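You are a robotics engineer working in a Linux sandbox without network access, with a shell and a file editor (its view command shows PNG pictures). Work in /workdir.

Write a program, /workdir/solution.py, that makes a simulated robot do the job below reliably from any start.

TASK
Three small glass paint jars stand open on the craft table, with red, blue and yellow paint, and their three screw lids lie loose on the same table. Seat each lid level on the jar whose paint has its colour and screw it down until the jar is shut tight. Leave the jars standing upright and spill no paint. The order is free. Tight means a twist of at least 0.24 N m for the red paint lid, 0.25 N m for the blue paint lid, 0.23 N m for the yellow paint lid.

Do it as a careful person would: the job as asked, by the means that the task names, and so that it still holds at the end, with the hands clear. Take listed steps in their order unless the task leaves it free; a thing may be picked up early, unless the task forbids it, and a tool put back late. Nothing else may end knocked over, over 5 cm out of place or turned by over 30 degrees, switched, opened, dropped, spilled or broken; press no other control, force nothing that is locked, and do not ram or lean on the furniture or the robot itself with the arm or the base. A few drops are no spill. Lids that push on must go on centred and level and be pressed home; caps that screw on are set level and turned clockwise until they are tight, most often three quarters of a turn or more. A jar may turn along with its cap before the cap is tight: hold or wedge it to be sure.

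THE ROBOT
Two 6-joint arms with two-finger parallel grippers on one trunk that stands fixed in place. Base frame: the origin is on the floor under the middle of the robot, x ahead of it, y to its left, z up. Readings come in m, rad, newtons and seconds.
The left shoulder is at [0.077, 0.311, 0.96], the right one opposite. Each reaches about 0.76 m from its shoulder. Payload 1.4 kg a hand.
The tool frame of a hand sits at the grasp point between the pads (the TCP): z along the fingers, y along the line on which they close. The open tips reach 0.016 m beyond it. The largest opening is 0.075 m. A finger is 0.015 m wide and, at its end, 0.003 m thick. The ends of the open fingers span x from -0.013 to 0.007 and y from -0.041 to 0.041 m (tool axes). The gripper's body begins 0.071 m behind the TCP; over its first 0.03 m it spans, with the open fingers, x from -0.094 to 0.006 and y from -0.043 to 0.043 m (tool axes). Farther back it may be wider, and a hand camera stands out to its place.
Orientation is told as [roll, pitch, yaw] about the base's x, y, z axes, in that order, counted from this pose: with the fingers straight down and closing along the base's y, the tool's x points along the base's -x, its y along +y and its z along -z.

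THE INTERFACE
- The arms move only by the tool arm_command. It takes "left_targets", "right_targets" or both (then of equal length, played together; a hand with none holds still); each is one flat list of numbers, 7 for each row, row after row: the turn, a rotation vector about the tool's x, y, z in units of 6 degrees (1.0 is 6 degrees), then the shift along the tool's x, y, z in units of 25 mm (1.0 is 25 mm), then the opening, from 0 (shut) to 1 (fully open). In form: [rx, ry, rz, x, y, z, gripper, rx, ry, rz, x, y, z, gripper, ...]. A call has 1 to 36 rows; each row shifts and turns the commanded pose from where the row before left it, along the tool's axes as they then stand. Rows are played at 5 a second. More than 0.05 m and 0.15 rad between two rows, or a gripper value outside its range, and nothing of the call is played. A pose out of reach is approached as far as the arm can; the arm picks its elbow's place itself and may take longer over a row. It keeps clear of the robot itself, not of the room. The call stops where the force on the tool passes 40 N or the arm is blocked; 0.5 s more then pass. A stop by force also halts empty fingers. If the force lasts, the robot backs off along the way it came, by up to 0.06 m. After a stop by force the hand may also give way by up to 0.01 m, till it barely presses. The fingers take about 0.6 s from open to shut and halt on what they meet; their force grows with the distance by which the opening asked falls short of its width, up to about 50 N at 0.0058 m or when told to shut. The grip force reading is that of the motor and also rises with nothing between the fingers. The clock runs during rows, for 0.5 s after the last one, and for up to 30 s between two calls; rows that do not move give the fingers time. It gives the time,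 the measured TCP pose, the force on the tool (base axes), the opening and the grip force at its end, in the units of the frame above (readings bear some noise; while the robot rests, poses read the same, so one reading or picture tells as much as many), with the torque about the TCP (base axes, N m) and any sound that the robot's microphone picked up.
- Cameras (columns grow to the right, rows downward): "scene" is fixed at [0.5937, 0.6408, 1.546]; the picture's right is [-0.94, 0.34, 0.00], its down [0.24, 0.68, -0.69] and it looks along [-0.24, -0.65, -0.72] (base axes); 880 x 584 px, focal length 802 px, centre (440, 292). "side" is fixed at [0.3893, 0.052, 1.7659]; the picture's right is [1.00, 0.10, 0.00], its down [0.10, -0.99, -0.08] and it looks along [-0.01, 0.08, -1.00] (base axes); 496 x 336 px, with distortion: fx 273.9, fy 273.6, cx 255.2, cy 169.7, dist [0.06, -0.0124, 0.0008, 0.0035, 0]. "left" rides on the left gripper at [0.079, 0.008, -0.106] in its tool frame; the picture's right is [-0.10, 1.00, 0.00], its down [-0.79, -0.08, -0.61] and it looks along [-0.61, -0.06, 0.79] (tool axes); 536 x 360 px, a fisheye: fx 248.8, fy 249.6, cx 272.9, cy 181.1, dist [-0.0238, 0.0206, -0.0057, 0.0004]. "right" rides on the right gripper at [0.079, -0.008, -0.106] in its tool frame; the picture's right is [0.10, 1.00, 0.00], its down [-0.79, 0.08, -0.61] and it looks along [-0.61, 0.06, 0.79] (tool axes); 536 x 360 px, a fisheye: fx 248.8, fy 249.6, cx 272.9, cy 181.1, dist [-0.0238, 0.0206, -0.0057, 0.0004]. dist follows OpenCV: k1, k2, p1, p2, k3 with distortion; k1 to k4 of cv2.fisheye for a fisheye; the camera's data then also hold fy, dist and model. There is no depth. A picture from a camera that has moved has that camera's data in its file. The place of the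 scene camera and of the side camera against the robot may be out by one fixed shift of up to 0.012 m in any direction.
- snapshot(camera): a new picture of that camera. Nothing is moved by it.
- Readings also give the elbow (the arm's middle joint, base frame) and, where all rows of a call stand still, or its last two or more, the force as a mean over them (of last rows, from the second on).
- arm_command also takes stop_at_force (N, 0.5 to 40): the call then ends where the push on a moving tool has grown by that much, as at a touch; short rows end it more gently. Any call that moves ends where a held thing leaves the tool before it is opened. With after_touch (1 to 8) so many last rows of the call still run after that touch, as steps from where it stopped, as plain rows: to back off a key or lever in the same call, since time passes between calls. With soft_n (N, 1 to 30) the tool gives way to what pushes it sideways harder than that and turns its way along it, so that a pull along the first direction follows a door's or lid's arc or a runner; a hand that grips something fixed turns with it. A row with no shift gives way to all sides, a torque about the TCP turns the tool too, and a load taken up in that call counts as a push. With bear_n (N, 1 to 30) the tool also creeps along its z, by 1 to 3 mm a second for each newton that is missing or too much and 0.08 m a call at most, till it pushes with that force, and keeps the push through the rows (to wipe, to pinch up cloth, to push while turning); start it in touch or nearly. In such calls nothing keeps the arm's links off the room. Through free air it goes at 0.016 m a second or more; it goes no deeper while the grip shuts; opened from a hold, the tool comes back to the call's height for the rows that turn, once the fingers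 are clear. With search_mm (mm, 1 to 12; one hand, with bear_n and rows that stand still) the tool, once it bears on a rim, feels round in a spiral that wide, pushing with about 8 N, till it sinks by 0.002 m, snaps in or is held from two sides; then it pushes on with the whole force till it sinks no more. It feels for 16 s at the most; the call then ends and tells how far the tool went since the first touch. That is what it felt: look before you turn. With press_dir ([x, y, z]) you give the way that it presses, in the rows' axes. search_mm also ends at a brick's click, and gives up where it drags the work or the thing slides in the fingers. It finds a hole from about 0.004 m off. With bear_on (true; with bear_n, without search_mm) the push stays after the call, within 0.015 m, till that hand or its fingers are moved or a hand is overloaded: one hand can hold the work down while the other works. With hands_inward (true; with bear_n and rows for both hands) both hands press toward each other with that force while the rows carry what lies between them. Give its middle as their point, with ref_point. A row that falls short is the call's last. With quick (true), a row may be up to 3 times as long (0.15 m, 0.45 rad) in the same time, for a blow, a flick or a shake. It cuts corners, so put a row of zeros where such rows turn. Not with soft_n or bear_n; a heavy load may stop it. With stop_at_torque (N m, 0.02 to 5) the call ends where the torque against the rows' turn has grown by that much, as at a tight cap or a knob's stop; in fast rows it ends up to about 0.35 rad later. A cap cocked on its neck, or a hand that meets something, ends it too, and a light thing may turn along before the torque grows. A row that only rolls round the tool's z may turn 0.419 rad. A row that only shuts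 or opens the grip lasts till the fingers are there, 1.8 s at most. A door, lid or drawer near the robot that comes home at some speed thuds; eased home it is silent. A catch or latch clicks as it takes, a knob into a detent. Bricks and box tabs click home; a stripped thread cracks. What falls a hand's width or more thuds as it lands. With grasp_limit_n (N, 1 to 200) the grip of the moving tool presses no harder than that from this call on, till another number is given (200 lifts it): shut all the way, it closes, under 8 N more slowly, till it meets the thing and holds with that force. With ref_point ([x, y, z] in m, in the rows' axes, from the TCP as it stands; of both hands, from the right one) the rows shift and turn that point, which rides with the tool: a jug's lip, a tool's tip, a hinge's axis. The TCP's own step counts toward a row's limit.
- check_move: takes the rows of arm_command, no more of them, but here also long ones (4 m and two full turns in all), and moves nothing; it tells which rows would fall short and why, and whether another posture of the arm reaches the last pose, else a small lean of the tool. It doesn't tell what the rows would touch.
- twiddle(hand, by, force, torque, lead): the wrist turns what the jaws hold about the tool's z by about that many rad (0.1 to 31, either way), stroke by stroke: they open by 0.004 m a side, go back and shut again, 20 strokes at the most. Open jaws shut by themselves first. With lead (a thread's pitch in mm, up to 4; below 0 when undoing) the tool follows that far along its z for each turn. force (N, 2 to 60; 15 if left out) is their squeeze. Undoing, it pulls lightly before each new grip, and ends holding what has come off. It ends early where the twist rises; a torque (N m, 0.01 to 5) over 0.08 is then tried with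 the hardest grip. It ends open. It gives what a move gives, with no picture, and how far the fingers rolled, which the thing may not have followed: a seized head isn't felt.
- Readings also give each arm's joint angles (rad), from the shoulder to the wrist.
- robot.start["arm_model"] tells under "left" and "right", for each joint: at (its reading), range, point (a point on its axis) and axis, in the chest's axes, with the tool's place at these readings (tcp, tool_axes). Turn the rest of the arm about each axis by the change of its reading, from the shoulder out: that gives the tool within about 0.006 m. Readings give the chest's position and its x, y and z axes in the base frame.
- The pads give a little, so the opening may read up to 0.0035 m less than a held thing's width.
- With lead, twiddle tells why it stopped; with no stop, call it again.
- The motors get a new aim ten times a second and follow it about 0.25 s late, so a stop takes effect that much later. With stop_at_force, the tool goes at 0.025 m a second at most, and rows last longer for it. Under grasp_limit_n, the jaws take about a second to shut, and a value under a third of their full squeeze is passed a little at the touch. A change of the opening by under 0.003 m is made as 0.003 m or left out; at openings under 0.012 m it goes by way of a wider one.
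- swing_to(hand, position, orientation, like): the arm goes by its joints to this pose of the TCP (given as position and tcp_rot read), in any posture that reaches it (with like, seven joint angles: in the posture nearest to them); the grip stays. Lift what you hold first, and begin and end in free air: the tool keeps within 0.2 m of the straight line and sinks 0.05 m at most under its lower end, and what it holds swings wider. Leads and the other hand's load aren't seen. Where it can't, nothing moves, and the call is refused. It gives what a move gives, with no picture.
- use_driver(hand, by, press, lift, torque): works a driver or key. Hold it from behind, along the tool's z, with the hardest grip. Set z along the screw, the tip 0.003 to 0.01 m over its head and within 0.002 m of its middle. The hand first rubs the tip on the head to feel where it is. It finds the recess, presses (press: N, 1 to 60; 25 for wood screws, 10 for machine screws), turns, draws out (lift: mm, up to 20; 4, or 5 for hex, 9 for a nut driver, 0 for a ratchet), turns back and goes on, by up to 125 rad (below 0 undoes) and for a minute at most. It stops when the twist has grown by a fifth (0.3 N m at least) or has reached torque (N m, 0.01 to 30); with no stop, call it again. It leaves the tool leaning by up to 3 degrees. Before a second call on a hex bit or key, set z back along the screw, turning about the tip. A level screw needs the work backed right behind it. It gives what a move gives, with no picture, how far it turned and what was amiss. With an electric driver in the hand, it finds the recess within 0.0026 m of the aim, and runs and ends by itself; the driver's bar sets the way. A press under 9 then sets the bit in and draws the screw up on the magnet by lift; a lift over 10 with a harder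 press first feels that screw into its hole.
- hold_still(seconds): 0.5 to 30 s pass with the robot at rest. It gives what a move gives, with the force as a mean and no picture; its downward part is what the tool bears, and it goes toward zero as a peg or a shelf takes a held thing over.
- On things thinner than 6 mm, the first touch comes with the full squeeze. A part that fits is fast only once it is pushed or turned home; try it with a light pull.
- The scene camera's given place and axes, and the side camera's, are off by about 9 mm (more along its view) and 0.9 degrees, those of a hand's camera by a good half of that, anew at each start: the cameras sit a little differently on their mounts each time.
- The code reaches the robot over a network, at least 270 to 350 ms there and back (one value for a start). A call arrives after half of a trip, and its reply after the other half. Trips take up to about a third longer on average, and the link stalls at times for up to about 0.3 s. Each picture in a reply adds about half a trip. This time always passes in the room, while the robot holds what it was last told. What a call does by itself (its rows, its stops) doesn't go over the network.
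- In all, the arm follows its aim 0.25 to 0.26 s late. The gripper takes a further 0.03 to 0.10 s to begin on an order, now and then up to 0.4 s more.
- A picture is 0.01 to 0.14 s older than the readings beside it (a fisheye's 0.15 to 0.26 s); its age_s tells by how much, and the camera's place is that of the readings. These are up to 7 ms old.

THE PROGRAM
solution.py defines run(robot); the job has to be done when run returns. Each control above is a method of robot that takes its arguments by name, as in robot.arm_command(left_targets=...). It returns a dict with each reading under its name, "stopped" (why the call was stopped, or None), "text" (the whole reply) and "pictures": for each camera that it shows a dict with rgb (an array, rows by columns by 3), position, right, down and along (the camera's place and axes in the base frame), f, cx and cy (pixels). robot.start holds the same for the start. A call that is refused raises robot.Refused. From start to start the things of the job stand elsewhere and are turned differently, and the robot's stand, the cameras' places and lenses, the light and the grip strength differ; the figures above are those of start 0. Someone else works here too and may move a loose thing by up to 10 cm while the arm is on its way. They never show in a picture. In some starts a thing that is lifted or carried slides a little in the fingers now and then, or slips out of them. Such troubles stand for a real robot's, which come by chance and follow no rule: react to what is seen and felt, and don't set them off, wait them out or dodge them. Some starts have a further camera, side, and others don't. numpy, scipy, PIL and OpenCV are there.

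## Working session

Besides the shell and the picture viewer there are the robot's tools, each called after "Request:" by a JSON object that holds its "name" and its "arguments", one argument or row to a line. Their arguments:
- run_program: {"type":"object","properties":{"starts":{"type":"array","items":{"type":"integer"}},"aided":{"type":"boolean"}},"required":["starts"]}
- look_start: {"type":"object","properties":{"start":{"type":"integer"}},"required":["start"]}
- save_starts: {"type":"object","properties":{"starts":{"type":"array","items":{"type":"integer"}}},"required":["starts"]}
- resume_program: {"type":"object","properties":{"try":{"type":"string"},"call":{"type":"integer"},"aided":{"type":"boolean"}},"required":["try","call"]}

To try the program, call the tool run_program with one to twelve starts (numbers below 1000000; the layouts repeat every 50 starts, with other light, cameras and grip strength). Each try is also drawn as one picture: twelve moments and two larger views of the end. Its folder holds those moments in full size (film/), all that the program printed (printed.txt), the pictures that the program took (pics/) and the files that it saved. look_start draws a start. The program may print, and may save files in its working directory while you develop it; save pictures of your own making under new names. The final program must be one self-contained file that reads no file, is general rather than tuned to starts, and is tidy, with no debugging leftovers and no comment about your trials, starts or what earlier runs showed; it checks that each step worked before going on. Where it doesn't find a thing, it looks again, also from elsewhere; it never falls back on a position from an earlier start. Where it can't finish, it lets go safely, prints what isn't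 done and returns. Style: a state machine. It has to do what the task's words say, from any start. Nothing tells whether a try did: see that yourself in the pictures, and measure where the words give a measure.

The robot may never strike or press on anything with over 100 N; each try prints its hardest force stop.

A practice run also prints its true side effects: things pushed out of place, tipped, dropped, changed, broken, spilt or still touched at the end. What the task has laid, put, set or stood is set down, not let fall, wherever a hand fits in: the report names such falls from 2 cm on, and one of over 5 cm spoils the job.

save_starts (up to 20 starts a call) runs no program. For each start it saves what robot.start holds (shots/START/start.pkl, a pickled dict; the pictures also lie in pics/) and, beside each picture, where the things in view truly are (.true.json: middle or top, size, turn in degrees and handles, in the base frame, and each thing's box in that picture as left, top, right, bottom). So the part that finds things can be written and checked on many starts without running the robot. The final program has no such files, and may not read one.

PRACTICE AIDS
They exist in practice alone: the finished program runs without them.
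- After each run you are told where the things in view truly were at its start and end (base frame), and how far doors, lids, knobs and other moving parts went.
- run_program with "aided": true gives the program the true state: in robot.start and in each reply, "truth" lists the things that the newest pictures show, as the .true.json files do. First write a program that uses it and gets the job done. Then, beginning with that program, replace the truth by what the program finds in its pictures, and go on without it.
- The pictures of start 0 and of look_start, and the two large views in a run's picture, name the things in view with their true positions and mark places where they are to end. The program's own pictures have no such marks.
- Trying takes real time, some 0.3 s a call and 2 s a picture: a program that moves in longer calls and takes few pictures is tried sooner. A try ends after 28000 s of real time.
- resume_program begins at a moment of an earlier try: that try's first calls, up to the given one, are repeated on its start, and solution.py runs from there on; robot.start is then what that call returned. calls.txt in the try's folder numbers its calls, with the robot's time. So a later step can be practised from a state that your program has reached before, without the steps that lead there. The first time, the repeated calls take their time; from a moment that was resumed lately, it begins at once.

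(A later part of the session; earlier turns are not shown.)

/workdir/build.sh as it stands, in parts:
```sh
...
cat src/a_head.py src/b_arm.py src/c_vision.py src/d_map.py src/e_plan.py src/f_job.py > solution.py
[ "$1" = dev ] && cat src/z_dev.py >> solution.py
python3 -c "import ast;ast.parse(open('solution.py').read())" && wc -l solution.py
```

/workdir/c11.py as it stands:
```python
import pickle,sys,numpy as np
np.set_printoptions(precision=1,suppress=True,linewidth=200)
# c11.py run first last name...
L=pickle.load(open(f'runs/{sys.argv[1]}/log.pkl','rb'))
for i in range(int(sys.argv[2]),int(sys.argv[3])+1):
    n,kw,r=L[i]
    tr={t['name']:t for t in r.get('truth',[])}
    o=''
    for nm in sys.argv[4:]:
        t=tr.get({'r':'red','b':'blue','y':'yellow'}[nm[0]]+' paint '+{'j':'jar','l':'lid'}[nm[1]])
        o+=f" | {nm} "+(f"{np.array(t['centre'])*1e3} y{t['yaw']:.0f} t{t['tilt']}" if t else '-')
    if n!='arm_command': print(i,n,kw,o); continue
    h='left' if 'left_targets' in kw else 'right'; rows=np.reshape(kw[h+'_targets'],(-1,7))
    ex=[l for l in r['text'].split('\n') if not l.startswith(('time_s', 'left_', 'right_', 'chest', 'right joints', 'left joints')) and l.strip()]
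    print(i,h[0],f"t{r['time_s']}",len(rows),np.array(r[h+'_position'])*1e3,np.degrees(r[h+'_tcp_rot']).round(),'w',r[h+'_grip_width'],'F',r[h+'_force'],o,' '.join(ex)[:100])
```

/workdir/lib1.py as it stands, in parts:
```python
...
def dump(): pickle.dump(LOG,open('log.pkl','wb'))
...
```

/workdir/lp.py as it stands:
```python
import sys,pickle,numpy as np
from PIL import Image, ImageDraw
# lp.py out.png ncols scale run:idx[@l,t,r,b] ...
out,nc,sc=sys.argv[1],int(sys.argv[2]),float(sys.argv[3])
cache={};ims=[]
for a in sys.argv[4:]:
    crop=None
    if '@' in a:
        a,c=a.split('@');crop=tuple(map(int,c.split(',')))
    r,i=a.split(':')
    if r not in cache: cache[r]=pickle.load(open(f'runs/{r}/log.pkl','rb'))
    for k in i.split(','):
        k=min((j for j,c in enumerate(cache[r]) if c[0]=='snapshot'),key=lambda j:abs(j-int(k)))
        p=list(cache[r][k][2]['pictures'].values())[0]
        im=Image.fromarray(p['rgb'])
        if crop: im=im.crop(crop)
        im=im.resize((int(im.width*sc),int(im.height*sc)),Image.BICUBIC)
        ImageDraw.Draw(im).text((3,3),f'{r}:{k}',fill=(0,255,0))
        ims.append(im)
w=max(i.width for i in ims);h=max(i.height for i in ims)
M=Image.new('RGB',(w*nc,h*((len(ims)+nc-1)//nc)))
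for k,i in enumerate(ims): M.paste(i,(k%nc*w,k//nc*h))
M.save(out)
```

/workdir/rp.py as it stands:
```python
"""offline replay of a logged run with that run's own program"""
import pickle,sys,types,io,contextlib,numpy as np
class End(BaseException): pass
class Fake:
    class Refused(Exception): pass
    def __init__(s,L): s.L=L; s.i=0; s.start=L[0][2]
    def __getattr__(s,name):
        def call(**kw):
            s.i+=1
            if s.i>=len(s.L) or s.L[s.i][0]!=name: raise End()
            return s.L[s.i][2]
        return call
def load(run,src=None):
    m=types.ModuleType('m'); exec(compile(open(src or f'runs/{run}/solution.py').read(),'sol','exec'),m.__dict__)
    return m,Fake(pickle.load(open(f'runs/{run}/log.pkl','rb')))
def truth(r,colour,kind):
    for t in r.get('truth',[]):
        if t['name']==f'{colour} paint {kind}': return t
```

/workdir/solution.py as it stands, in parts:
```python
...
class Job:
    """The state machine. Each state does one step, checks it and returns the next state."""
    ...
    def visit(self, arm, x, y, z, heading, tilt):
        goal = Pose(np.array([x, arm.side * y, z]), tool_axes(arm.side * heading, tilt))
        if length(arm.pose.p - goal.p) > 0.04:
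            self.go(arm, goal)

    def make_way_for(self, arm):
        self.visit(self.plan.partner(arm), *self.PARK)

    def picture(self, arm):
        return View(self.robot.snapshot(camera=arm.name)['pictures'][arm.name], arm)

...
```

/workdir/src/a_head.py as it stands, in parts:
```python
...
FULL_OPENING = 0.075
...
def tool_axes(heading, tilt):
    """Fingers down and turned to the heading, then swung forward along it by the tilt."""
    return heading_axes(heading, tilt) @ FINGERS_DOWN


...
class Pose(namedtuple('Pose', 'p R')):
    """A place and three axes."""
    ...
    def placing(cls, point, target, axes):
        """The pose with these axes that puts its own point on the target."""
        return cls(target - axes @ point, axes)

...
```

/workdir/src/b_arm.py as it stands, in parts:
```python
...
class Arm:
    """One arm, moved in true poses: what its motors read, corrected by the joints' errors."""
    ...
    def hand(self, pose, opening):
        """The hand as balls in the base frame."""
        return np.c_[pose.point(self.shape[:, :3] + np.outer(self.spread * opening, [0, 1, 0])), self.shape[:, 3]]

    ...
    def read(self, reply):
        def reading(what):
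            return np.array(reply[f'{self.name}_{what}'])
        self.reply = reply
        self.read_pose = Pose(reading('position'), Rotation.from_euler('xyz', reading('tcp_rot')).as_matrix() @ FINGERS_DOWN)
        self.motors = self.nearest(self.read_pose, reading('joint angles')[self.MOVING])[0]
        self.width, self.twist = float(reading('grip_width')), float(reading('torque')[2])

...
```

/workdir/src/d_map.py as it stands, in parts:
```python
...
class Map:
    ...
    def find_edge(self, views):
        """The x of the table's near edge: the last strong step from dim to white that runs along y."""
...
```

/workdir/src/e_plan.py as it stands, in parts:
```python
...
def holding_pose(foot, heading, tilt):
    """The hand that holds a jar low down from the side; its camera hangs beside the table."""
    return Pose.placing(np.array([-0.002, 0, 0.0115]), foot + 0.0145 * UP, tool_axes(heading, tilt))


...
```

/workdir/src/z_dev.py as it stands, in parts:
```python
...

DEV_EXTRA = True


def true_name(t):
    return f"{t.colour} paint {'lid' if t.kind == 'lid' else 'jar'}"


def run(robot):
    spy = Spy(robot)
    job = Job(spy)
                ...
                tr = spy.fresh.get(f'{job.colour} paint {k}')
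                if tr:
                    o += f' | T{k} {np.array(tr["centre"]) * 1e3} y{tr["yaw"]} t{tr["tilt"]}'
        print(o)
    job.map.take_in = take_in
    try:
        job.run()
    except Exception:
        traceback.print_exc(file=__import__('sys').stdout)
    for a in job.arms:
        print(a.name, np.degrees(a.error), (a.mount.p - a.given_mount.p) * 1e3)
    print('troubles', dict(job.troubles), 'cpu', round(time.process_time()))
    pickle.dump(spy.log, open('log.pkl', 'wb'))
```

```bash
cd /workdir; sed -n 42,54p runs/017_start10/printed.txt | cut -c1-250; echo; sed -n 1,12p runs/017_start11/printed.txt | cut -c1-250;  sed -n 31,60p runs/017_start11/printed.txt | cut -c1-250; sed -n 86,93p runs/017_start11/printed.txt | cut -c1-250;  python3 c11.py 017_start11 0 0 rj rl bj bl yj yl; echo; sed -n 36,60p runs/017_start1/printed.txt | cut -c1-200;  sed -n 82,88p runs/017_start1/printed.txt | cut -c1-200
```

```text
   look#126 r top 757.6 edge 371 | bj [ 0.3 -2.5 -2.4] m0.09 v1.0 s1.00 | bl  | Tjar [ 618. -122.  794.] y-140.0 t0 | Tlid [510. -30. 767.] y-90.0 t0
   look#139 r top 757.6 edge 371 | bj [-0.2  0.2 -2.6] m0.08 v1.0 s1.02 | bl [ 1.1  0.3 -2.3] m0.08 v1.0 s0.99 | Tjar [ 422. -209.  794.] y-144.0 t0 | Tlid [510. -30. 767.] y-90.0 t0
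[263s #139] fetch_lid blue
   look#141 r top 757.2 edge 372 | bj  | bl [ 0.5 -0.4 -2.7] m0.07 v0.9 s1.03 | Tjar [ 422. -209.  794.] y-144.0 t0 | Tlid [510. -30. 767.] y-90.0 t0
   look#143 r top 757.5 edge 372 | bj  | bl  | Tjar [ 422. -209.  794.] y-144.0 t0 | Tlid [510. -30. 767.] y-90.0 t0
fetch_lid: the blue lid cannot be made out
[271s #143] recover blue
[275s #145] search blue
   look#147 r top 757.8 edge 371 | bj [ 0.7 -2.1 -1.8] m0.06 v0.7 s1.02 | bl [ 2.9 -2.6 -2.2] m0.07 v1.0 s0.98 | Tjar [ 422. -209.  794.] y-144.0 t0 | Tlid [510. -30. 767.] y-90.0 t0
[278s #147] fetch_lid blue
   look#149 r top 757.6 edge 371 | bj  | bl [ 0.3 -0.2 -2. ] m0.04 v1.0 s1.01 | Tjar [ 422. -209.  794.] y-144.0 t0 | Tlid [510. -30. 767.] y-90.0 t0
   look#151 r top 757.7 edge 371 | bj  | bl  | Tjar [ 422. -209.  794.] y-144.0 t0 | Tlid [510. -30. 767.] y-90.0 t0
fetch_lid: the blue lid cannot be made out

[0s #0] survey None
   look#16 r top 760.0 edge 354 | yl?  | rl? 
   look#16 r top 760.0 edge 354 | yl?  | rl? 
   look#16 r top 759.2 edge 354 | yl?  | rl? 
   look#16 r top 756.5 edge 354 | yl?  | rl? 
   look#16 l top 759.6 edge 354 | yl? 
   look#16 l top 757.1 edge 354 | yl? 
   look#16 l top 757.4 edge 354 | yl? 
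   look#16 l top 755.3 edge 354
[28s #16] bring_jar yellow
bring_jar: there is no way to bring the yellow jar to the edge
[28s #16] recover yellow
[59s #30] bring_jar blue
[59s #30] move_jar blue
   look#33 r top 755.2 edge 366 | bj [ 3.8  1.8 -4.5] m0.10 v1.0 s0.96 | bl  | Tjar [606. -13. 794.] y26.0 t0 | Tlid [510.  20. 767.] y-90.0 t0
move_jar: the yellow jar is no longer where it was
[69s #33] recover blue
[72s #35] bring_jar blue
[72s #35] move_jar blue
   look#37 r top 753.7 edge 373 | bj [ 5.8  7.5 -6. ] m0.10 v1.0 s0.97 | bl  | Tjar [606. -13. 794.] y26.0 t0 | Tlid [510.  20. 767.] y-90.0 t0
move_jar: the yellow jar is no longer where it was
[74s #37] recover blue
[78s #39] bring_jar blue
[78s #39] move_jar blue
   look#41 r top 753.5 edge 374 | bj [ 4.8  7.8 -6. ] m0.11 v1.0 s0.97 | bl  | Tjar [606. -13. 794.] y26.0 t0 | Tlid [510.  20. 767.] y-90.0 t0
   look#54 r top 754.5 edge 374 | bj [ 2.4  8.8 -4.9] m0.11 v1.0 s1.00 | bl [ 2.6 10.  -4.5] m0.08 v1.0 s1.00 | Tjar [423.  87. 794.] y44.0 t0 | Tlid [510.  20. 767.] y-90.0 t0
move_jar: the yellow jar is no longer where it was
[104s #54] recover blue
[106s #56] fetch_lid blue
   look#59 l top 755.0 edge 373 | bj [ 2.5  5.9 -4.8] m0.09 v1.0 s0.99 | bl [ 1.5  7.6 -4.7] m0.04 v1.0 s0.98 | Tjar [423.  87. 794.] y44.0 t0 | Tlid [510.  20. 767.] y-90.0 t0
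   look#61 l top 753.8 edge 373 | bj [ 1.5  7.  -6.1] m0.07 v1.0 s0.97 | bl  | Tjar [423.  87. 794.] y44.0 t0 | Tlid [510.  20. 767.] y-90.0 t0
fetch_lid: the blue lid cannot be made out
[119s #61] recover blue
[122s #63] search blue
   look#65 l top 752.0 edge 372 | bj [-1.1  7.7 -8.3] m0.08 v1.0 s0.98 | bl [-0.2 10.6 -8.6] m0.07 v1.0 s0.99 | Tjar [423.  87. 794.] y44.0 t0 | Tlid [510.  20. 767.] y-90.0 t0
[127s #65] fetch_lid blue
   look#67 l top 751.9 edge 371 | bj [-0.9  5.7 -7.8] m0.10 v1.0 s1.01 | bl [-1.1  8.1 -7.5] m0.04 v1.0 s1.00 | Tjar [423.  87. 794.] y44.0 t0 | Tlid [510.  20. 767.] y-90.0 t0
   look#69 l top 751.6 edge 371 | bj [-0.9  6.3 -8.2] m0.07 v1.0 s0.99 | bl  | Tjar [423.  87. 794.] y44.0 t0 | Tlid [510.  20. 767.] y-90.0 t0
fetch_lid: the blue lid cannot be made out
[135s #69] recover blue
[138s #71] search blue
   look#73 l top 750.9 edge 371 | bj [-1.6  7.3 -9.3] m0.08 v1.0 s0.98 | bl [-0.9 10.4 -9.6] m0.07 v1.0 s0.99 | Tjar [423.  87. 794.] y44.0 t0 | Tlid [510.  20. 767.] y-90.0 t0
   look#171 l top 752.3 edge 369 | bc [-6.7 13.9 -7.9] m0.05 v1.0 s0.97 | Tjar [600. -26. 794.] y44.0 t0 | Tlid [600. -26. 824.] y51.0 t0
[326s #171] bring_jar red
[326s #171] move_jar red
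   look#173 l top 752.7 edge 368 | rj [-3.  10.9 -7.2] m0.11 v1.0 s1.00 | rl [-4.9  9.9 -6.9] m0.06 v1.0 s0.98 | Tjar [523.  99. 794.] y135.0 t0 | Tlid [520. 170. 767.] y-90.0 t0
move_jar: the fingers did not get down round the red jar
[334s #174] recover red
[336s #176] bring_jar red
[336s #176] move_jar red
0 start {}  | rj [523.  99. 794.] y135 t0 | rl [520. 170. 767.] y-90 t0 | bj [606. -13. 794.] y26 t0 | bl [510.  20. 767.] y-90 t0 | yj [ 483. -199.  794.] y-10 t0 | yl [ 560. -210.  767.] y-90 t0

   look#86 r top 754.0 edge 271 | yc [ 7.2 -1.  -6. ] m0.06 v1.0 s1.03 | Tjar [ 315. -300.  794.] y-26.0 t0 | Tlid [ 315. -300.  827.] y-110.0 t0
[147s #86] hold_jar yellow
   look#89 l top 753.5 edge 271 | yc [ 5.9 -0.7 -6. ] m0.14 v0.8 s0.99 | Tjar [ 315. -300.  794.] y-26.0 t0 | Tlid [ 315. -300.  827.] y-110.0 t0
[167s #94] screw_lid yellow
   look#96 r top 753.8 edge 271 | yc [ 6.   0.6 -6.5] m0.05 v0.8 s1.04 | Tjar [ 316. -299.  794.] y-27.0 t0 | Tlid [ 316. -299.  827.] y-110.0 t0
   twist 0: 0.13 -0.13   twist -26: 0.16 -0.12
   twist 0: 0.15 -0.07   twist -26: 0.18 -0.07
   twist 0: 0.14 0.0   twist -26: 0.15 -0.01
   twist 0: 0.11 -0.16   twist -26: 0.19 -0.04
   twist 0: 0.4 -0.27   twist -6: 0.18 -0.19   twist -26: 0.24 -0.21
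   twist 20: 0.12 -0.06   twist -6: 0.24 -0.2   twist -12: 0.22 -0.22   twist -18: 0.23 -0.21   twist -24: 0.28 -0.26   twist -26: 0.28 -0.24
   twist 20: 0.13 -0.12   twist -6: 0.16 -0.1   twist -26: 0.27 -0.09
   twist 20: 0.68 -0.48
   twist 4: 0.21 -0.08   twist -22: 0.21 -0.14   twist -26: 0.21 -0.12
   twist 0: 0.2 -0.08   twist -26: 0.23 -0.09
   twist 20: 0.17 -0.02   twist -6: 0.2 -0.17   twist -26: 0.28 -0.25
   twist 20: 0.2 -0.06   twist -6: 0.25 -0.09   twist -12: 0.2 -0.13   twist -26: 0.31 -0.18
screw_lid: the yellow lid does not get tight
[330s #189] recover yellow
[340s #193] hold_jar yellow
   look#195 l top 753.8 edge 271 | yc [12.3 -3.9 -6.6] m0.14 v0.9 s1.03 | Tjar [ 308. -297.  794.] y-35.0 t0 | Tlid [ 308. -297.  826.] y120.0 t0
[351s #200] screw_lid yellow
   look#202 r top 753.9 edge 271 | yc [ 6.1  1.4 -6.1] m0.05 v0.8 s1.04 | Tjar [ 310. -296.  794.] y-35.0 t0 | Tlid [ 310. -295.  826.] y120.0 t0
   twist 0: 0.43 -0.4   twist -26: 0.11 -0.19
   twist 0: 0.13 -0.09   twist -26: 0.12 -0.05
   look#297 r top 753.4 edge 270 | bc [ 7.8 -0.5 -6.7] m0.06 v1.0 s1.03 | Tjar [ 326. -330.  794.] y-40.0 t0 | Tlid [ 326. -330.  827.] y-135.0 t0
[525s #297] hold_jar blue
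   look#301 l top 754.4 edge 270 | bc  | Tjar [ 326. -330.  794.] y-40.0 t0 | Tlid [ 326. -330.  827.] y-135.0 t0
hold_jar: the blue jar cannot be made out
[538s #301] recover blue
[542s #303] search blue
   look#306 r top 754.3 edge 269 | bc [ 7.6  0.3 -5.6] m0.04 v0.7 s0.99 | Tjar [ 326. -330.  794.] y-40.0 t0 | Tlid [ 326. -330.  827.] y-135.0 t0
```

```bash
cd /workdir; python3 c11.py 017_start1 96 160 yj yl | cut -c1-170;  python3 lp.py v/a.png 3 1 017_start10:141,143 017_start11:3,5,8,16,61 017_start1:301,89
```

```text
96 snapshot {'camera': 'right'}  | yj [ 316. -299.  794.] y-27 t0 | yl [ 316. -299.  827.] y-110 t0
97 r t173.7 5 [ 319.7 -299.7  836.2] [ -1.  13. -53.] w 0.0545 F [-0.1, -0.6, 1.5]  | yj [ 316. -299.  794.] y-27 t0 | yl [ 316. -299.  827.] y-110 t0 
98 r t175.4 4 [ 325.2 -300.4  838.5] [  1.  12. -27.] w 0.0545 F [-3.5, -0.4, 0.4]  | yj [ 316. -299.  794.] y-27 t0 | yl [ 316. -299.  827.] y-110 t0 
99 r t176.5 1 [ 324.8 -299.9  838.3] [  1.  12. -27.] w 0.0545 F [1.2, -3.1, 5.5]  | yj [ 316. -299.  794.] y-27 t0 | yl [ 316. -299.  827.] y-110 t0 
100 r t177.5 1 [ 324.6 -300.2  837.7] [  1.  12. -27.] w 0.0543 F [8.0, -5.6, 11.5]  | yj [ 316. -299.  794.] y-26 t0 | yl [ 316. -299.  827.] y-110 t0 
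101 r t179.4 1 [ 308.6 -294.5  833.1] [  0.  15. -26.] w 0.043 F [1.3, -0.5, 3.1]  | yj [ 315. -299.  794.] y-27 t0 | yl [ 315. -299.  827.] y-109 t0 
102 r t181.4 6 [ 313.6 -299.6  835.1] [ -1.  14. -53.] w 0.043 F [0.8, -0.1, -0.8]  | yj [ 314. -303.  796.] y-30 t6 | yl [ 317. -306.  829.] y-135 t6 
103 r t183.5 6 [ 312.1 -300.7  834.4] [ -3.  12. -79.] w 0.043 F [4.1, 0.8, -3.2]  | yj [ 309. -305.  796.] y-31 t6 | yl [ 311. -308.  829.] y-161 t6 
104 r t184.8 1 [ 313.5 -300.7  835.6] [ -3.  12. -79.] w 0.055 F [2.2, 0.3, -0.7]  | yj [ 309. -305.  796.] y-30 t6 | yl [ 311. -308.  828.] y-160 t6 
105 r t187.3 8 [ 322.9 -303.9  836.6] [ -0.  12. -27.] w 0.055 F [-2.2, -1.0, 0.9]  | yj [ 310. -304.  796.] y-30 t6 | yl [ 312. -307.  828.] y-144 t6 
106 r t188.5 1 [ 322.7 -303.2  836.3] [  0.  12. -27.] w 0.055 F [6.6, -5.1, 3.2]  | yj [ 310. -304.  796.] y-30 t6 | yl [ 312. -307.  828.] y-144 t6 
107 r t189.6 1 [ 322.4 -303.   836.2] [  0.  12. -27.] w 0.055 F [1.9, -5.5, 5.8]  | yj [ 310. -304.  796.] y-30 t6 | yl [ 312. -307.  828.] y-144 t6 
108 r t191.5 1 [ 312.1 -302.   833.7] [ -0.  14. -26.] w 0.0429 F [0.3, -3.8, 2.2]  | yj [ 311. -303.  796.] y-29 t6 | yl [ 314. -305.  828.] y-155 t6 
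109 r t193.5 6 [ 314.4 -301.6  833.6] [ -3.  13. -53.] w 0.0429 F [6.9, -3.6, -1.4]  | yj [ 312. -302.  796.] y-29 t6 | yl [ 314. -305.  828.] y177 t6 
110 r t196.1 6 [ 315.  -301.5  832. ] [ -3.  12. -80.] w 0.0426 F [4.7, -3.6, -0.3]  | yj [ 312. -302.  796.] y-30 t6 | yl [ 313. -305.  828.] y151 t6 
111 r t197.3 1 [ 318.4 -292.9  836.1] [ -2.  15. -80.] w 0.0546 F [2.1, -1.7, -0.1]  | yj [ 312. -302.  796.] y-29 t6 | yl [ 314. -305.  828.] y152 t6 
112 r t200.3 8 [ 326.9 -300.5  831.9] [ -1.  11. -28.] w 0.0555 F [0.0, -2.5, 1.4]  | yj [ 312. -302.  796.] y-29 t5 | yl [ 314. -304.  828.] y-129 t5 
113 r t201.3 1 [ 324.1 -302.   832.4] [  1.  11. -27.] w 0.0553 F [2.1, -0.4, -0.4]  | yj [ 309. -303.  796.] y-29 t5 | yl [ 311. -305.  828.] y-129 t5 
114 r t202.4 1 [ 324.1 -301.6  833. ] [  0.  12. -27.] w 0.0554 F [0.1, -3.3, -0.4]  | yj [ 309. -303.  796.] y-29 t5 | yl [ 311. -305.  828.] y-129 t5 
115 r t204.3 1 [ 311.5 -300.   836.5] [ -1.  15. -25.] w 0.0428 F [1.0, -3.0, 0.1]  | yj [ 311. -302.  795.] y-29 t5 | yl [ 313. -303.  828.] y-152 t5 
116 r t207.1 7 [ 312.  -300.2  835.7] [ -2.  13. -54.] w 0.0428 F [2.3, -2.4, 0.1]  | yj [ 311. -302.  795.] y-30 t5 | yl [ 312. -304.  828.] y179 t5 
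117 r t209.6 6 [ 312.  -300.7  834.4] [ -3.  12. -81.] w 0.0426 F [4.5, -2.8, -0.1]  | yj [ 310. -302.  795.] y-31 t5 | yl [ 311. -305.  827.] y153 t5 
118 r t210.9 1 [ 310.9 -293.4  837.2] [ -3.  15. -81.] w 0.0546 F [1.8, -1.0, -0.3]  | yj [ 310. -303.  795.] y-30 t5 | yl [ 311. -305.  827.] y153 t5 
119 r t213.3 8 [ 321.5 -301.5  837. ] [  0.  12. -28.] w 0.0546 F [-2.6, -0.7, 2.2]  | yj [ 310. -303.  795.] y-30 t5 | yl [ 312. -304.  828.] y-167 t5 
120 r t214.4 1 [ 321.9 -301.1  836.7] [  1.  12. -27.] w 0.0545 F [6.0, -4.8, 6.7]  | yj [ 310. -302.  795.] y-30 t5 | yl [ 312. -304.  828.] y-167 t5 
121 r t215.5 1 [ 322.2 -300.9  836.4] [  1.  12. -27.] w 0.0543 F [4.4, -5.7, 8.2]  | yj [ 310. -302.  795.] y-30 t5 | yl [ 312. -304.  828.] y-167 t5 
122 r t217.3 1 [ 303.7 -296.9  832.4] [ -1.  16. -26.] w 0.0427 F [-3.6, -1.3, 4.0]  | yj [ 310. -302.  795.] y-30 t3 | yl [ 311. -302.  827.] y180 t3 
123 r t219.5 6 [ 312.1 -300.4  833.5] [ -2.  14. -52.] w 0.0429 F [4.0, -2.2, 0.3]  | yj [ 312. -304.  796.] y-33 t9 | yl [ 315. -308.  828.] y153 t9 
124 r t221.6 6 [ 314.6 -300.3  831.9] [ -3.  12. -79.] w 0.0427 F [6.6, -1.6, 0.7]  | yj [ 311. -304.  797.] y-34 t9 | yl [ 314. -308.  828.] y127 t9 
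125 r t222.8 1 [ 316.2 -296.3  832.7] [ -2.  14. -80.] w 0.0546 F [2.6, -0.6, -1.1]  | yj [ 311. -304.  797.] y-33 t9 | yl [ 314. -308.  828.] y127 t9 
126 r t225.3 8 [ 329.1 -301.5  829.7] [ -0.  11. -27.] w 0.0548 F [-2.3, -0.5, 1.0]  | yj [ 315. -301.  796.] y-31 t9 | yl [ 318. -305.  828.] y-165 t9 
127 r t226.3 1 [ 325.8 -302.9  831.9] [  1.  11. -27.] w 0.0547 F [9.6, -2.6, -4.0]  | yj [ 312. -303.  796.] y-32 t9 | yl [ 315. -307.  829.] y-166 t9 
128 r t227.4 1 [ 324.2 -302.5  833.5] [  1.  11. -26.] w 0.0547 F [4.0, -3.5, -1.3]  | yj [ 312. -303.  796.] y-32 t9 | yl [ 315. -307.  829.] y-166 t9 
129 r t229.2 1 [ 307.6 -298.8  837.7] [ -1.  15. -26.] w 0.0436 F [0.6, -1.8, -0.1]  | yj [ 313. -302.  796.] y-32 t9 | yl [ 317. -306.  828.] y171 t9 
130 r t231.8 6 [ 309.4 -299.   837.7] [ -2.  14. -52.] w 0.0435 F [4.9, -1.7, 1.7]  | yj [ 312. -303.  796.] y-33 t9 | yl [ 314. -307.  828.] y146 t9 
131 r t233.1 2 [ 310.3 -299.1  837.3] [ -3.  14. -59.] w 0.0435 F [4.3, -1.9, 0.6]  | yj [ 312. -304.  797.] y-34 t10 | yl [ 314. -309.  828.] y138 t10 
132 r t235.2 5 [ 313.2 -298.1  836.2] [ -3.  13. -80.] w 0.043 F [7.1, -3.5, 0.1]  | yj [ 311. -304.  797.] y-34 t10 | yl [ 313. -309.  828.] y117 t10 
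133 r t236.5 1 [ 312.9 -293.7  837.6] [ -3.  15. -80.] w 0.055 F [2.1, -0.8, 0.3]  | yj [ 311. -304.  797.] y-34 t10 | yl [ 314. -308.  828.] y118 t10 
134 r t239.0 8 [ 323.1 -301.6  837.1] [  0.  12. -28.] w 0.0552 F [1.8, -2.9, 3.2]  | yj [ 312. -303.  797.] y-32 t10 | yl [ 316. -307.  828.] y-177 t10 
135 r t240.0 1 [ 323.  -301.3  836.8] [  0.  12. -27.] w 0.0552 F [5.8, -6.0, 7.1]  | yj [ 312. -303.  797.] y-32 t10 | yl [ 316. -307.  828.] y-176 t10 
136 r t241.1 1 [ 322.8 -301.1  836.7] [  1.  12. -27.] w 0.0552 F [5.2, -6.6, 9.2]  | yj [ 312. -303.  797.] y-32 t10 | yl [ 316. -307.  828.] y-175 t10 
137 r t243.1 1 [ 305.9 -298.8  830. ] [ -1.  15. -25.] w 0.0438 F [-1.0, -3.8, 4.1]  | yj [ 312. -302.  796.] y-32 t9 | yl [ 316. -306.  828.] y173 t9 
138 r t244.9 2 [ 312.4 -296.8  831. ] [ -1.  15. -33.] w 0.0435 F [2.8, -1.1, -3.3]  | yj [ 318. -300.  797.] y-32 t9 | yl [ 321. -304.  829.] y165 t9 
139 r t247.0 6 [ 316.5 -301.3  831.5] [ -2.  12. -58.] w 0.0433 F [1.5, -1.2, 0.1]  | yj [ 316. -303.  797.] y-35 t13 | yl [ 320. -309.  828.] y136 t13 
140 r t248.2 2 [ 317.3 -300.   830.8] [ -2.  13. -65.] w 0.0431 F [4.5, -2.5, -0.7]  | yj [ 317. -303.  797.] y-35 t13 | yl [ 320. -309.  828.] y130 t13 
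141 r t249.5 2 [ 317.6 -299.8  830.3] [ -2.  12. -71.] w 0.0431 F [5.1, -1.7, -1.9]  | yj [ 316. -303.  797.] y-35 t13 | yl [ 319. -309.  828.] y124 t13 
142 r t250.8 2 [ 317.7 -300.   829.6] [ -2.  12. -77.] w 0.0431 F [8.1, -3.2, -1.7]  | yj [ 315. -303.  797.] y-35 t13 | yl [ 318. -310.  828.] y118 t13 
143 r t251.9 1 [ 316.3 -300.2  829.2] [ -2.  12. -79.] w 0.0432 F [4.8, -2.0, -0.5]  | yj [ 314. -304.  797.] y-35 t13 | yl [ 317. -310.  828.] y117 t13 
144 r t252.9 1 [ 316.7 -293.6  832.4] [ -2.  14. -79.] w 0.0552 F [1.7, -0.1, -1.4]  | yj [ 313. -304.  797.] y-35 t13 | yl [ 317. -310.  828.] y117 t13 
145 r t255.3 8 [ 329.8 -285.3  830.5] [  0.  14. -40.] w 0.058 F [-1.2, 3.0, 0.2]  | yj [ 327. -293.  799.] y-28 t12 | yl [ 332. -297.  831.] y150 t12 
146 r t257.4 3 [ 324.2 -310.   829.8] [  2.  10. -15.] w 0.0554 F [5.1, 0.7, -1.3]  | yj [ 304. -311.  801.] y-36 t12 | yl [ 309. -316.  833.] y-135 t12 
147 r t258.8 3 [ 321.9 -310.5  830.1] [ -1.  11. -25.] w 0.0557 F [-1.8, -2.3, -2.7]  | yj [ 305. -310.  801.] y-36 t12 | yl [ 310. -315.  833.] y-154 t12 
148 r t261.3 1 [ 312.8 -308.1  834.1] [ -2.  14. -26.] w 0.0442 F [-0.8, -1.7, 0.0]  | yj [ 310. -307.  800.] y-35 t13 | yl [ 315. -312.  831.] y-164 t13 
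149 r t263.1 2 [ 315.3 -304.6  832.7] [ -1.  12. -32.] w 0.0438 F [-0.8, -4.1, -1.9]  | yj [ 313. -304.  798.] y-34 t13 | yl [ 319. -309.  830.] y-175 t13 
150 r t265.2 6 [ 314.6 -304.9  831.4] [ -3.  11. -59.] w 0.0433 F [7.9, -3.5, -2.3]  | yj [ 312. -305.  797.] y-35 t13 | yl [ 316. -311.  829.] y159 t13 
151 r t267.1 5 [ 312.6 -306.   830.2] [ -4.  10. -79.] w 0.0432 F [7.2, -2.4, 0.6]  | yj [ 309. -306.  797.] y-35 t13 | yl [ 312. -312.  828.] y138 t13 
152 r t268.4 1 [ 310.8 -295.2  834.8] [ -3.  13. -80.] w 0.0551 F [-0.2, -0.8, -0.6]  | yj [ 309. -306.  797.] y-35 t13 | yl [ 314. -311.  828.] y139 t13 
153 r t271.0 9 [ 324.8 -304.2  832.5] [ -2.  11. -28.] w 0.0553 F [-1.3, -1.2, 1.9]  | yj [ 313. -304.  797.] y-34 t13 | yl [ 319. -309.  829.] y-165 t13 
154 r t272.1 1 [ 324.4 -304.2  832.7] [ -0.  11. -26.] w 0.0551 F [8.5, -2.3, -1.3]  | yj [ 313. -304.  797.] y-34 t13 | yl [ 318. -309.  829.] y-165 t13 
155 r t273.2 1 [ 323.9 -303.7  832.7] [ -0.  11. -27.] w 0.055 F [4.3, -3.0, 4.0]  | yj [ 312. -304.  797.] y-34 t13 | yl [ 318. -309.  829.] y-165 t13 
156 r t275.1 1 [ 299.1 -298.   832.5] [ -1.  17. -26.] w 0.0427 F [-0.7, -1.3, 1.4]  | yj [ 313. -303.  797.] y-34 t13 | yl [ 318. -309.  829.] y-177 t13 
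157 r t276.3 2 [ 304.2 -299.5  833. ] [ -1.  16. -29.] w 0.0431 F [-2.3, 0.4, -4.4]  | yj [ 316. -304.  798.] y-35 t13 | yl [ 321. -310.  829.] y179 t13 
158 r t277.6 1 [ 312.  -296.3  837.6] [  0.  15. -33.] w 0.055 F [-1.0, -0.3, -1.8]  | yj [ 321. -301.  799.] y-34 t13 | yl [ 326. -306.  830.] y-180 t13 
159 r t278.9 2 [ 308.7 -296.6  832.5] [ -1.  15. -39.] w 0.0551 F [6.2, -0.2, -0.8]  | yj [ 321. -301.  799.] y-34 t13 | yl [ 326. -306.  830.] y-180 t13 
160 r t280.1 1 [ 318.5 -300.2  834.7] [ -0.  13. -42.] w 0.055 F [1.2, 0.1, -1.0]  | yj [ 322. -301.  799.] y-34 t13 | yl [ 326. -306.  830.] y-180 t13 
```

View /workdir/v/a.png

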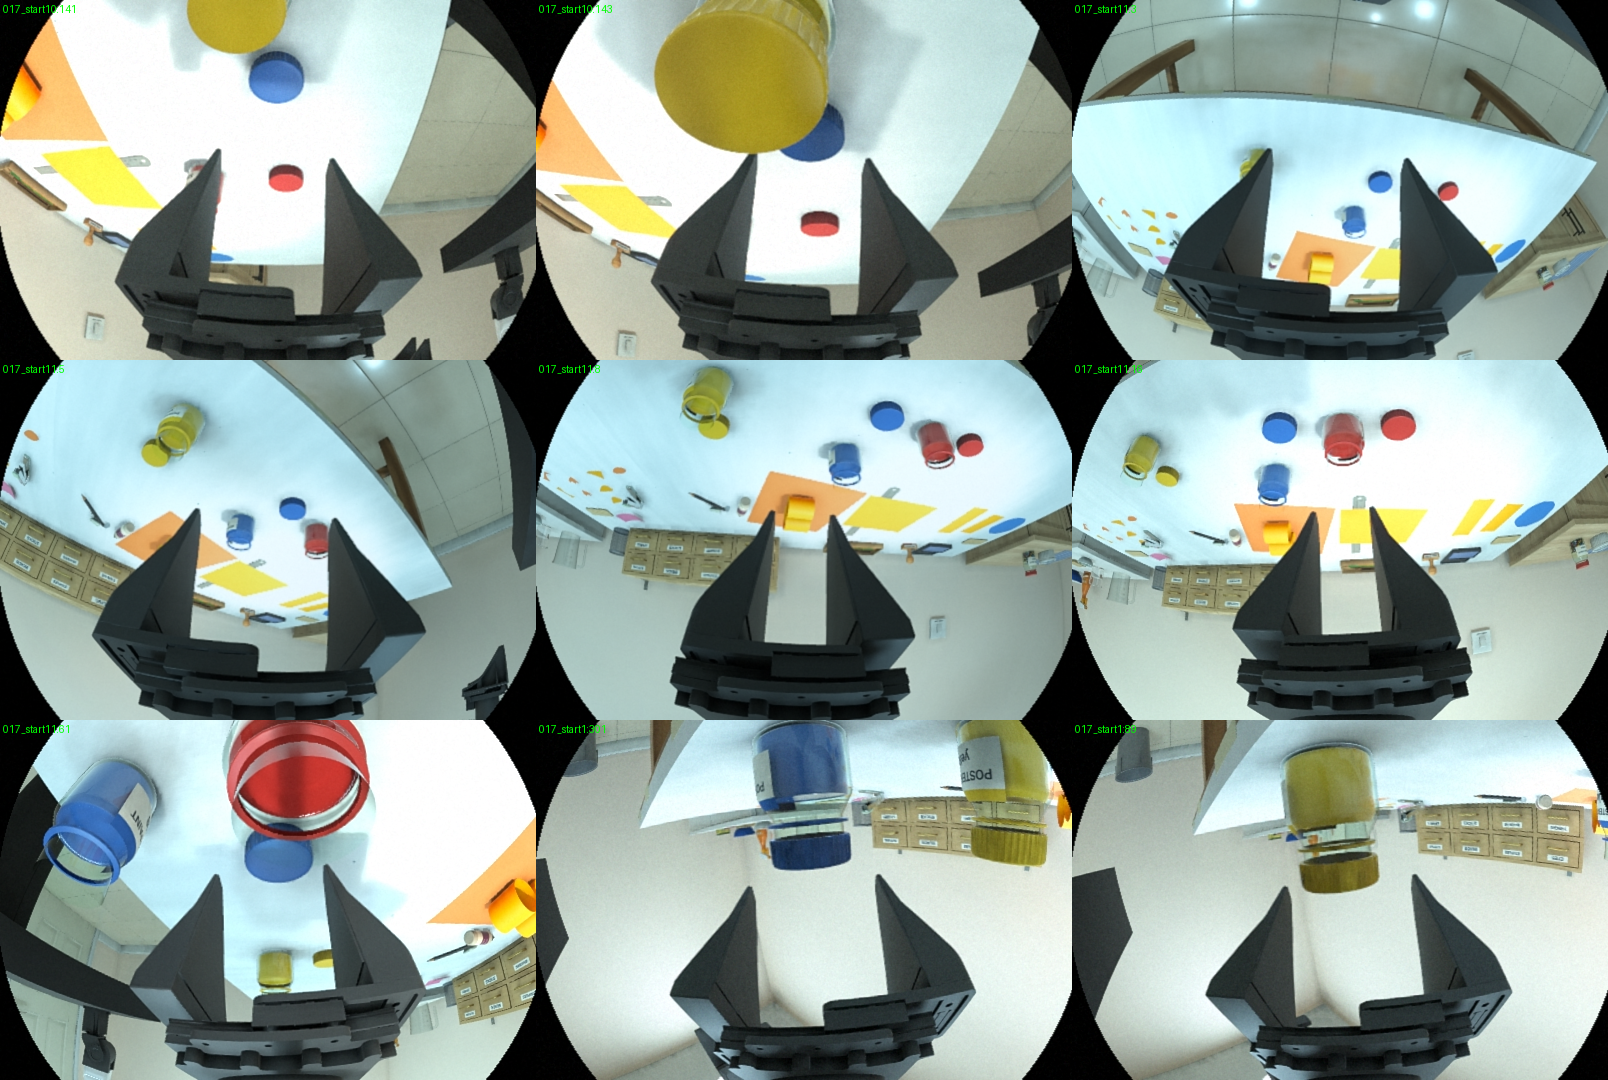

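```bash
cd /workdir; cat > r6.py <<'E'
import pickle,numpy as np
np.set_printoptions(precision=2,suppress=True,linewidth=200)
D=pickle.load(open('v/D.pkl','rb'))
LAG=np.array([2.8,11.5,7.5,5.7,5.3,4.8])
keys=sorted({(d['run'],d['arm']) for d in D})
for j in range(6):
    P=[]
    for k in keys:
        ds=[d for d in D if (d['run'],d['arm'])==k]
        for d in ds:
            dq=np.diff(d['qs'][:,j]); big=np.nonzero(np.abs(dq)>0.002)[0]
            d['s']=np.sign(dq[big[-1]]) if len(big) else 0
            d['r']=(d['qs'][-1,j]-d['mot'][j])*1e3-d['s']*LAG[j]
            d['ok']=not d['touch'] and d['held']!='jar' and d['s']!=0 and abs(d['mot'][j]-d['last'][j])>0.003
        off=np.median([d['r'] for d in ds if d['ok']])
        for a,b in zip(ds,ds[1:]):
            if a['ok'] and b['ok'] and b['i']-a['i']<3:
                P.append((a['r']-off,b['r']-off,a['s']*b['s'],np.abs(b['mot']-b['last']).max(),len(b['qs'])-1,b['s']))
    P=np.array(P); P=P[(np.abs(P[:,:2])<20).all(1)]
    o=f'joint {j}'
    for nm,sel in (('same short',(P[:,2]>0)&(P[:,3]<0.08)),('same mid',(P[:,2]>0)&(P[:,3]>=0.08)&(P[:,3]<0.3)),('same long',(P[:,2]>0)&(P[:,3]>=0.3)),('rev short',(P[:,2]<0)&(P[:,3]<0.08)),('rev long',(P[:,2]<0)&(P[:,3]>=0.08))):
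        Q=P[sel]
        if len(Q)>5: o+=f' | {nm} n{len(Q)} c{np.corrcoef(Q[:,0],Q[:,1])[0,1]:.2f} sd{Q[:,1].std():.1f} b{np.mean(Q[:,1]*Q[:,5]):.1f}'
    print(o)
E
python3 r6.py; cat > r7.py <<'E'
from rp import *
m,f=load('017_start1')
a,b=m.Arm(f,'right'),m.Arm(f,'left')
foot=np.array([0.32,-0.3,0.76])
for tilt in (82,78,74,71):
    H=b.hand(m.holding_pose(foot,-50,tilt),0.051)
    for lean in (-10,-15,-20,-25):
        o=f'tilt {tilt} lean {lean}: '
        for op in (0.055,0.062):
          for sw in (0,20,26,35,45):
            T=a.hand(m.Pose.placing(np.array([0.002,0,0.009]),foot+0.0695*m.UP,m.tool_axes(-50+sw,lean)),op)
            g=(np.linalg.norm(T[:,None,:3]-H[None,:,:3],axis=2)-T[:,None,3]-H[None,:,3]).min()
            o+=f'{g*1e3:5.1f} '
          o+=' | '
        print(o)
E
python3 r7.py; python3 c11.py 017_start1 94 94 yj
```

```text
joint 0 | same short n21 c0.83 sd3.8 b1.0 | same mid n31 c0.87 sd4.9 b2.5 | same long n21 c0.26 sd1.8 b-0.0 | rev short n74 c0.88 sd3.1 b-0.5 | rev long n95 c0.61 sd3.2 b0.4
joint 1 | same short n83 c0.63 sd4.6 b0.8 | same mid n159 c0.44 sd4.6 b0.9 | same long n124 c0.25 sd6.1 b-3.3 | rev short n80 c0.59 sd5.2 b1.3 | rev long n140 c0.08 sd5.3 b-0.4
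joint 2 | same short n78 c0.44 sd6.2 b0.0 | same mid n124 c0.34 sd5.1 b-0.0 | same long n86 c0.23 sd6.9 b1.9 | rev short n158 c0.40 sd6.6 b-0.9 | rev long n196 c0.06 sd6.5 b-0.9
joint 3 | same short n100 c0.25 sd5.9 b0.8 | same mid n165 c0.43 sd5.9 b1.0 | same long n139 c0.27 sd6.0 b-1.4 | rev short n109 c0.20 sd6.4 b-3.6 | rev long n130 c0.23 sd5.6 b0.0
joint 4 | same short n13 c0.04 sd1.8 b0.5 | same long n11 c0.90 sd3.1 b-2.3 | rev short n153 c0.39 sd3.0 b-0.6 | rev long n137 c0.15 sd3.4 b0.0
joint 5 | same short n44 c0.78 sd5.3 b3.0 | same mid n7 c0.73 sd3.5 b0.7 | same long n6 c0.09 sd4.5 b0.2 | rev short n107 c0.31 sd3.5 b-1.1 | rev long n148 c-0.17 sd3.8 b-0.9
tilt 82 lean -10:  16.8  10.1   8.5   7.4   7.2  |  17.0   8.4   6.1   4.5   4.2  | 
tilt 82 lean -15:  16.8  10.0   8.4   7.5   7.1  |  16.9   8.2   6.1   4.6   3.9  | 
tilt 82 lean -20:  16.8  10.0   8.5   7.7   6.8  |  17.0   8.2   6.1   4.8   3.6  | 
tilt 82 lean -25:  16.9   9.9   8.5   7.8   6.4  |  17.1   8.2   6.2   4.9   3.4  | 
tilt 78 lean -10:  14.1   6.7   5.3   4.8   4.3  |  14.3   4.8   2.7   1.7   1.0  | 
tilt 78 lean -15:  14.0   6.6   5.2   4.9   4.1  |  14.3   4.6   2.7   1.9   0.8  | 
tilt 78 lean -20:  14.1   6.6   5.3   4.9   3.9  |  14.3   4.6   2.7   1.8   0.6  | 
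tilt 78 lean -25:  14.2   6.5   5.4   4.8   3.8  |  14.4   4.6   2.8   1.7   0.5  | 
tilt 74 lean -10:  11.4   3.4   2.3   2.3   1.5  |  11.6   1.2  -0.6  -1.0  -1.8  | 
tilt 74 lean -15:  11.4   3.3   2.3   2.2   1.5  |  11.3   1.1  -0.6  -1.1  -1.9  | 
tilt 74 lean -20:  11.2   3.3   2.4   2.1   1.5  |  11.0   1.0  -0.5  -1.1  -1.9  | 
tilt 74 lean -25:  11.0   3.3   2.5   2.1   1.5  |  10.8   1.0  -0.3  -1.2  -1.9  | 
tilt 71 lean -10:   9.1   1.1   0.4   0.5  -0.2  |   8.9  -1.4  -2.8  -2.9  -3.5  | 
tilt 71 lean -15:   8.8   1.0   0.5   0.5  -0.3  |   8.6  -1.5  -2.7  -2.9  -3.7  | 
tilt 71 lean -20:   8.5   1.0   0.6   0.5  -0.3  |   8.4  -1.6  -2.5  -2.8  -3.7  | 
tilt 71 lean -25:   8.3   1.0   0.8   0.6  -0.2  |   8.2  -1.5  -2.2  -2.7  -3.5  | 
94 l t167.1 1 [ 309.  -302.6  791.5] [ -4. -74. -47.] w 0.051 F [0.1, -0.2, -0.6]  | yj [ 316. -299.  794.] y-27 t0 
```

```bash
cd /workdir; cat > ev.py <<'E'
"""events in a logged run: jumps of untouched things, slides in the hand, tilts"""
import pickle,sys,numpy as np
from scipy.spatial.transform import Rotation as Ro
np.set_printoptions(precision=0,suppress=True,linewidth=200)
def events(run):
    L=pickle.load(open(f'runs/{run}/log.pkl','rb'))
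    last={};rel={};hands={};out=[];tilt={}
    for i,(n,kw,r) in enumerate(L):
        for h in ('left','right'):
            if h+'_position' in r: hands[h]=(np.array(r[h+'_position']),Ro.from_euler('xyz',r[h+'_tcp_rot']).as_matrix(),r[h+'_grip_width'],r[h+'_grip_force'])
        for t in r.get('truth',[]):
            nm=t['name']; c=np.array(t['centre'])
            near=[h for h,(p,R,w,f) in hands.items() if np.linalg.norm(p-c)<0.06]
            if nm in last:
                d=c-last[nm][0]
                if np.linalg.norm(d)>0.006 and not near and not last[nm][2]: out.append(f'#{last[nm][1]}-{i} JUMP {nm} {d*1e3} to {c*1e3}')
            last[nm]=(c,i,near)
            if 'paint' not in nm: continue
            if 'jar' in nm and t['tilt']>=7: tilt.setdefault(nm,[]).append((i,t['tilt']))
            if 'lid' in nm and t['tilt']>=10 and not near: tilt.setdefault(nm,[]).append((i,t['tilt']))
            held=[h for h in near if hands[h][3]>10 and abs(hands[h][2]-(0.043 if 'lid' in nm else 0.0505))<0.002 and np.linalg.norm(hands[h][0]-c)<0.025]
            if nm in rel and n=='arm_command':
                h,v,k=rel[nm]; p,R,w,f=hands[h]; dv=R.T@(c-p)-v
                if np.linalg.norm(dv)>0.0035 and h+'_targets' in kw and kw[h+'_targets'][-1]==0: out.append(f'#{i} slide {nm} {dv*1e3} w{w} z{c[2]} t{t["tilt"]}')
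            if held: p,R,w,f=hands[held[0]]; rel[nm]=(held[0],R.T@(c-p),i)
            else: rel.pop(nm,None)
    for nm,v in tilt.items(): out.append(f'tilt {nm} max {max(v,key=lambda x:x[1])} n{len(v)} first #{v[0][0]}')
    return out
if __name__=='__main__':
    for run in sys.argv[1:]:
        print('==',run); print('\n'.join('  '+e for e in events(run)[:25]))
E
python3 ev.py 016_start0 017_start{1,2,3,10,11,12}
```

```text
== 016_start0
  #75 slide yellow paint lid [-5. -0.  1.] w0.0432 z0.824 t1
  #156 slide blue paint lid [ 3. -1. -0.] w0.0427 z0.825 t1
  #166 slide blue paint lid [ 5. -2. -0.] w0.043 z0.824 t0
  #187 slide blue paint jar [ 2. -0.  3.] w0.0504 z0.81 t1
  #267 slide red paint lid [-5.  1. -2.] w0.0422 z0.825 t3
== 017_start1
  #265 slide blue paint jar [ 1.  1. -9.] w0.0508 z0.795 t2
  #488 slide red paint jar [-9.  2. -6.] w0.05 z0.794 t1
  tilt yellow paint jar max (48, 33) n85 first #46
== 017_start2
  #255 slide red paint jar [ 6. -1. -7.] w0.0497 z0.794 t1
  #257 slide red paint jar [ 2. -3.  1.] w0.0497 z0.795 t2
  tilt yellow paint jar max (85, 34) n8 first #46
  tilt red paint jar max (278, 8) n1 first #278
== 017_start3
  #116 slide yellow paint jar [-1.  1. -5.] w0.0499 z0.795 t2
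  #128 slide blue paint jar [ -1.   1. -15.] w0.0467 z0.794 t1
  #143 slide blue paint jar [-1.  1. -7.] w0.0499 z0.795 t2
  #242 slide blue paint jar [-21.   2.  -6.] w0.0442 z0.794 t0
  #266 slide red paint jar [  4.   1. -11.] w0.0498 z0.794 t0
  #268 slide red paint jar [ 1. -3.  0.] w0.0497 z0.794 t0
  #359 slide red paint jar [-0.  4.  1.] w0.0506 z0.803 t0
== 017_start10
  #297 slide red paint jar [-1. -4. -1.] w0.0499 z0.801 t0
== 017_start11
  #86 slide blue paint lid [0. 3. 1.] w0.0428 z0.868 t19
== 017_start12
  #200 slide blue paint jar [-23.  -1.   2.] w0.0406 z0.795 t2
```

```bash
cd /workdir; python3 - <<'E'
import re
s=open('src/z_dev.py').read()
s=s.replace("DEV_EXTRA = True\n","DEV_EXTRA = True\nimport builtins\n_log = open('dev.txt', 'w')\n\n\ndef print(*a, **k):\n    k.pop('file', None)\n    builtins.print(*a, **k, file=_log, flush=True)\n")
s=s.replace("traceback.print_exc(file=__import__('sys').stdout)","print(traceback.format_exc())\n        builtins.print(traceback.format_exc()[-400:])")
s=s.replace("    pickle.dump(spy.log","    builtins.print('tight', sorted(job.tight), 'troubles', dict(job.troubles))\n    _log.close()\n    pickle.dump(spy.log")
open('src/z_dev.py','w').write(s)
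E
cat > src/y_survey.py <<'E'


def _survey(self):
    shift = 0
    for arm in self.arms:
        self.make_way_for(arm)
        for opening, (x, *pose) in zip((FULL_OPENING, FULL_OPENING, 0.03, 0.03), self.SURVEY):
            arm.opening = opening
            self.visit(arm, x + shift, *pose)
            view = self.picture(arm)
            if self.map.edge is None:
                self.map.find_edge([view])
                shift = float(np.clip(self.map.edge - 0.28, -0.02, 0.1))
Job.survey = _survey
E
cat src/a_head.py src/b_arm.py src/c_vision.py src/d_map.py src/e_plan.py src/f_job.py src/y_survey.py src/z_dev.py > solution.py
```

```text
(no output)
```

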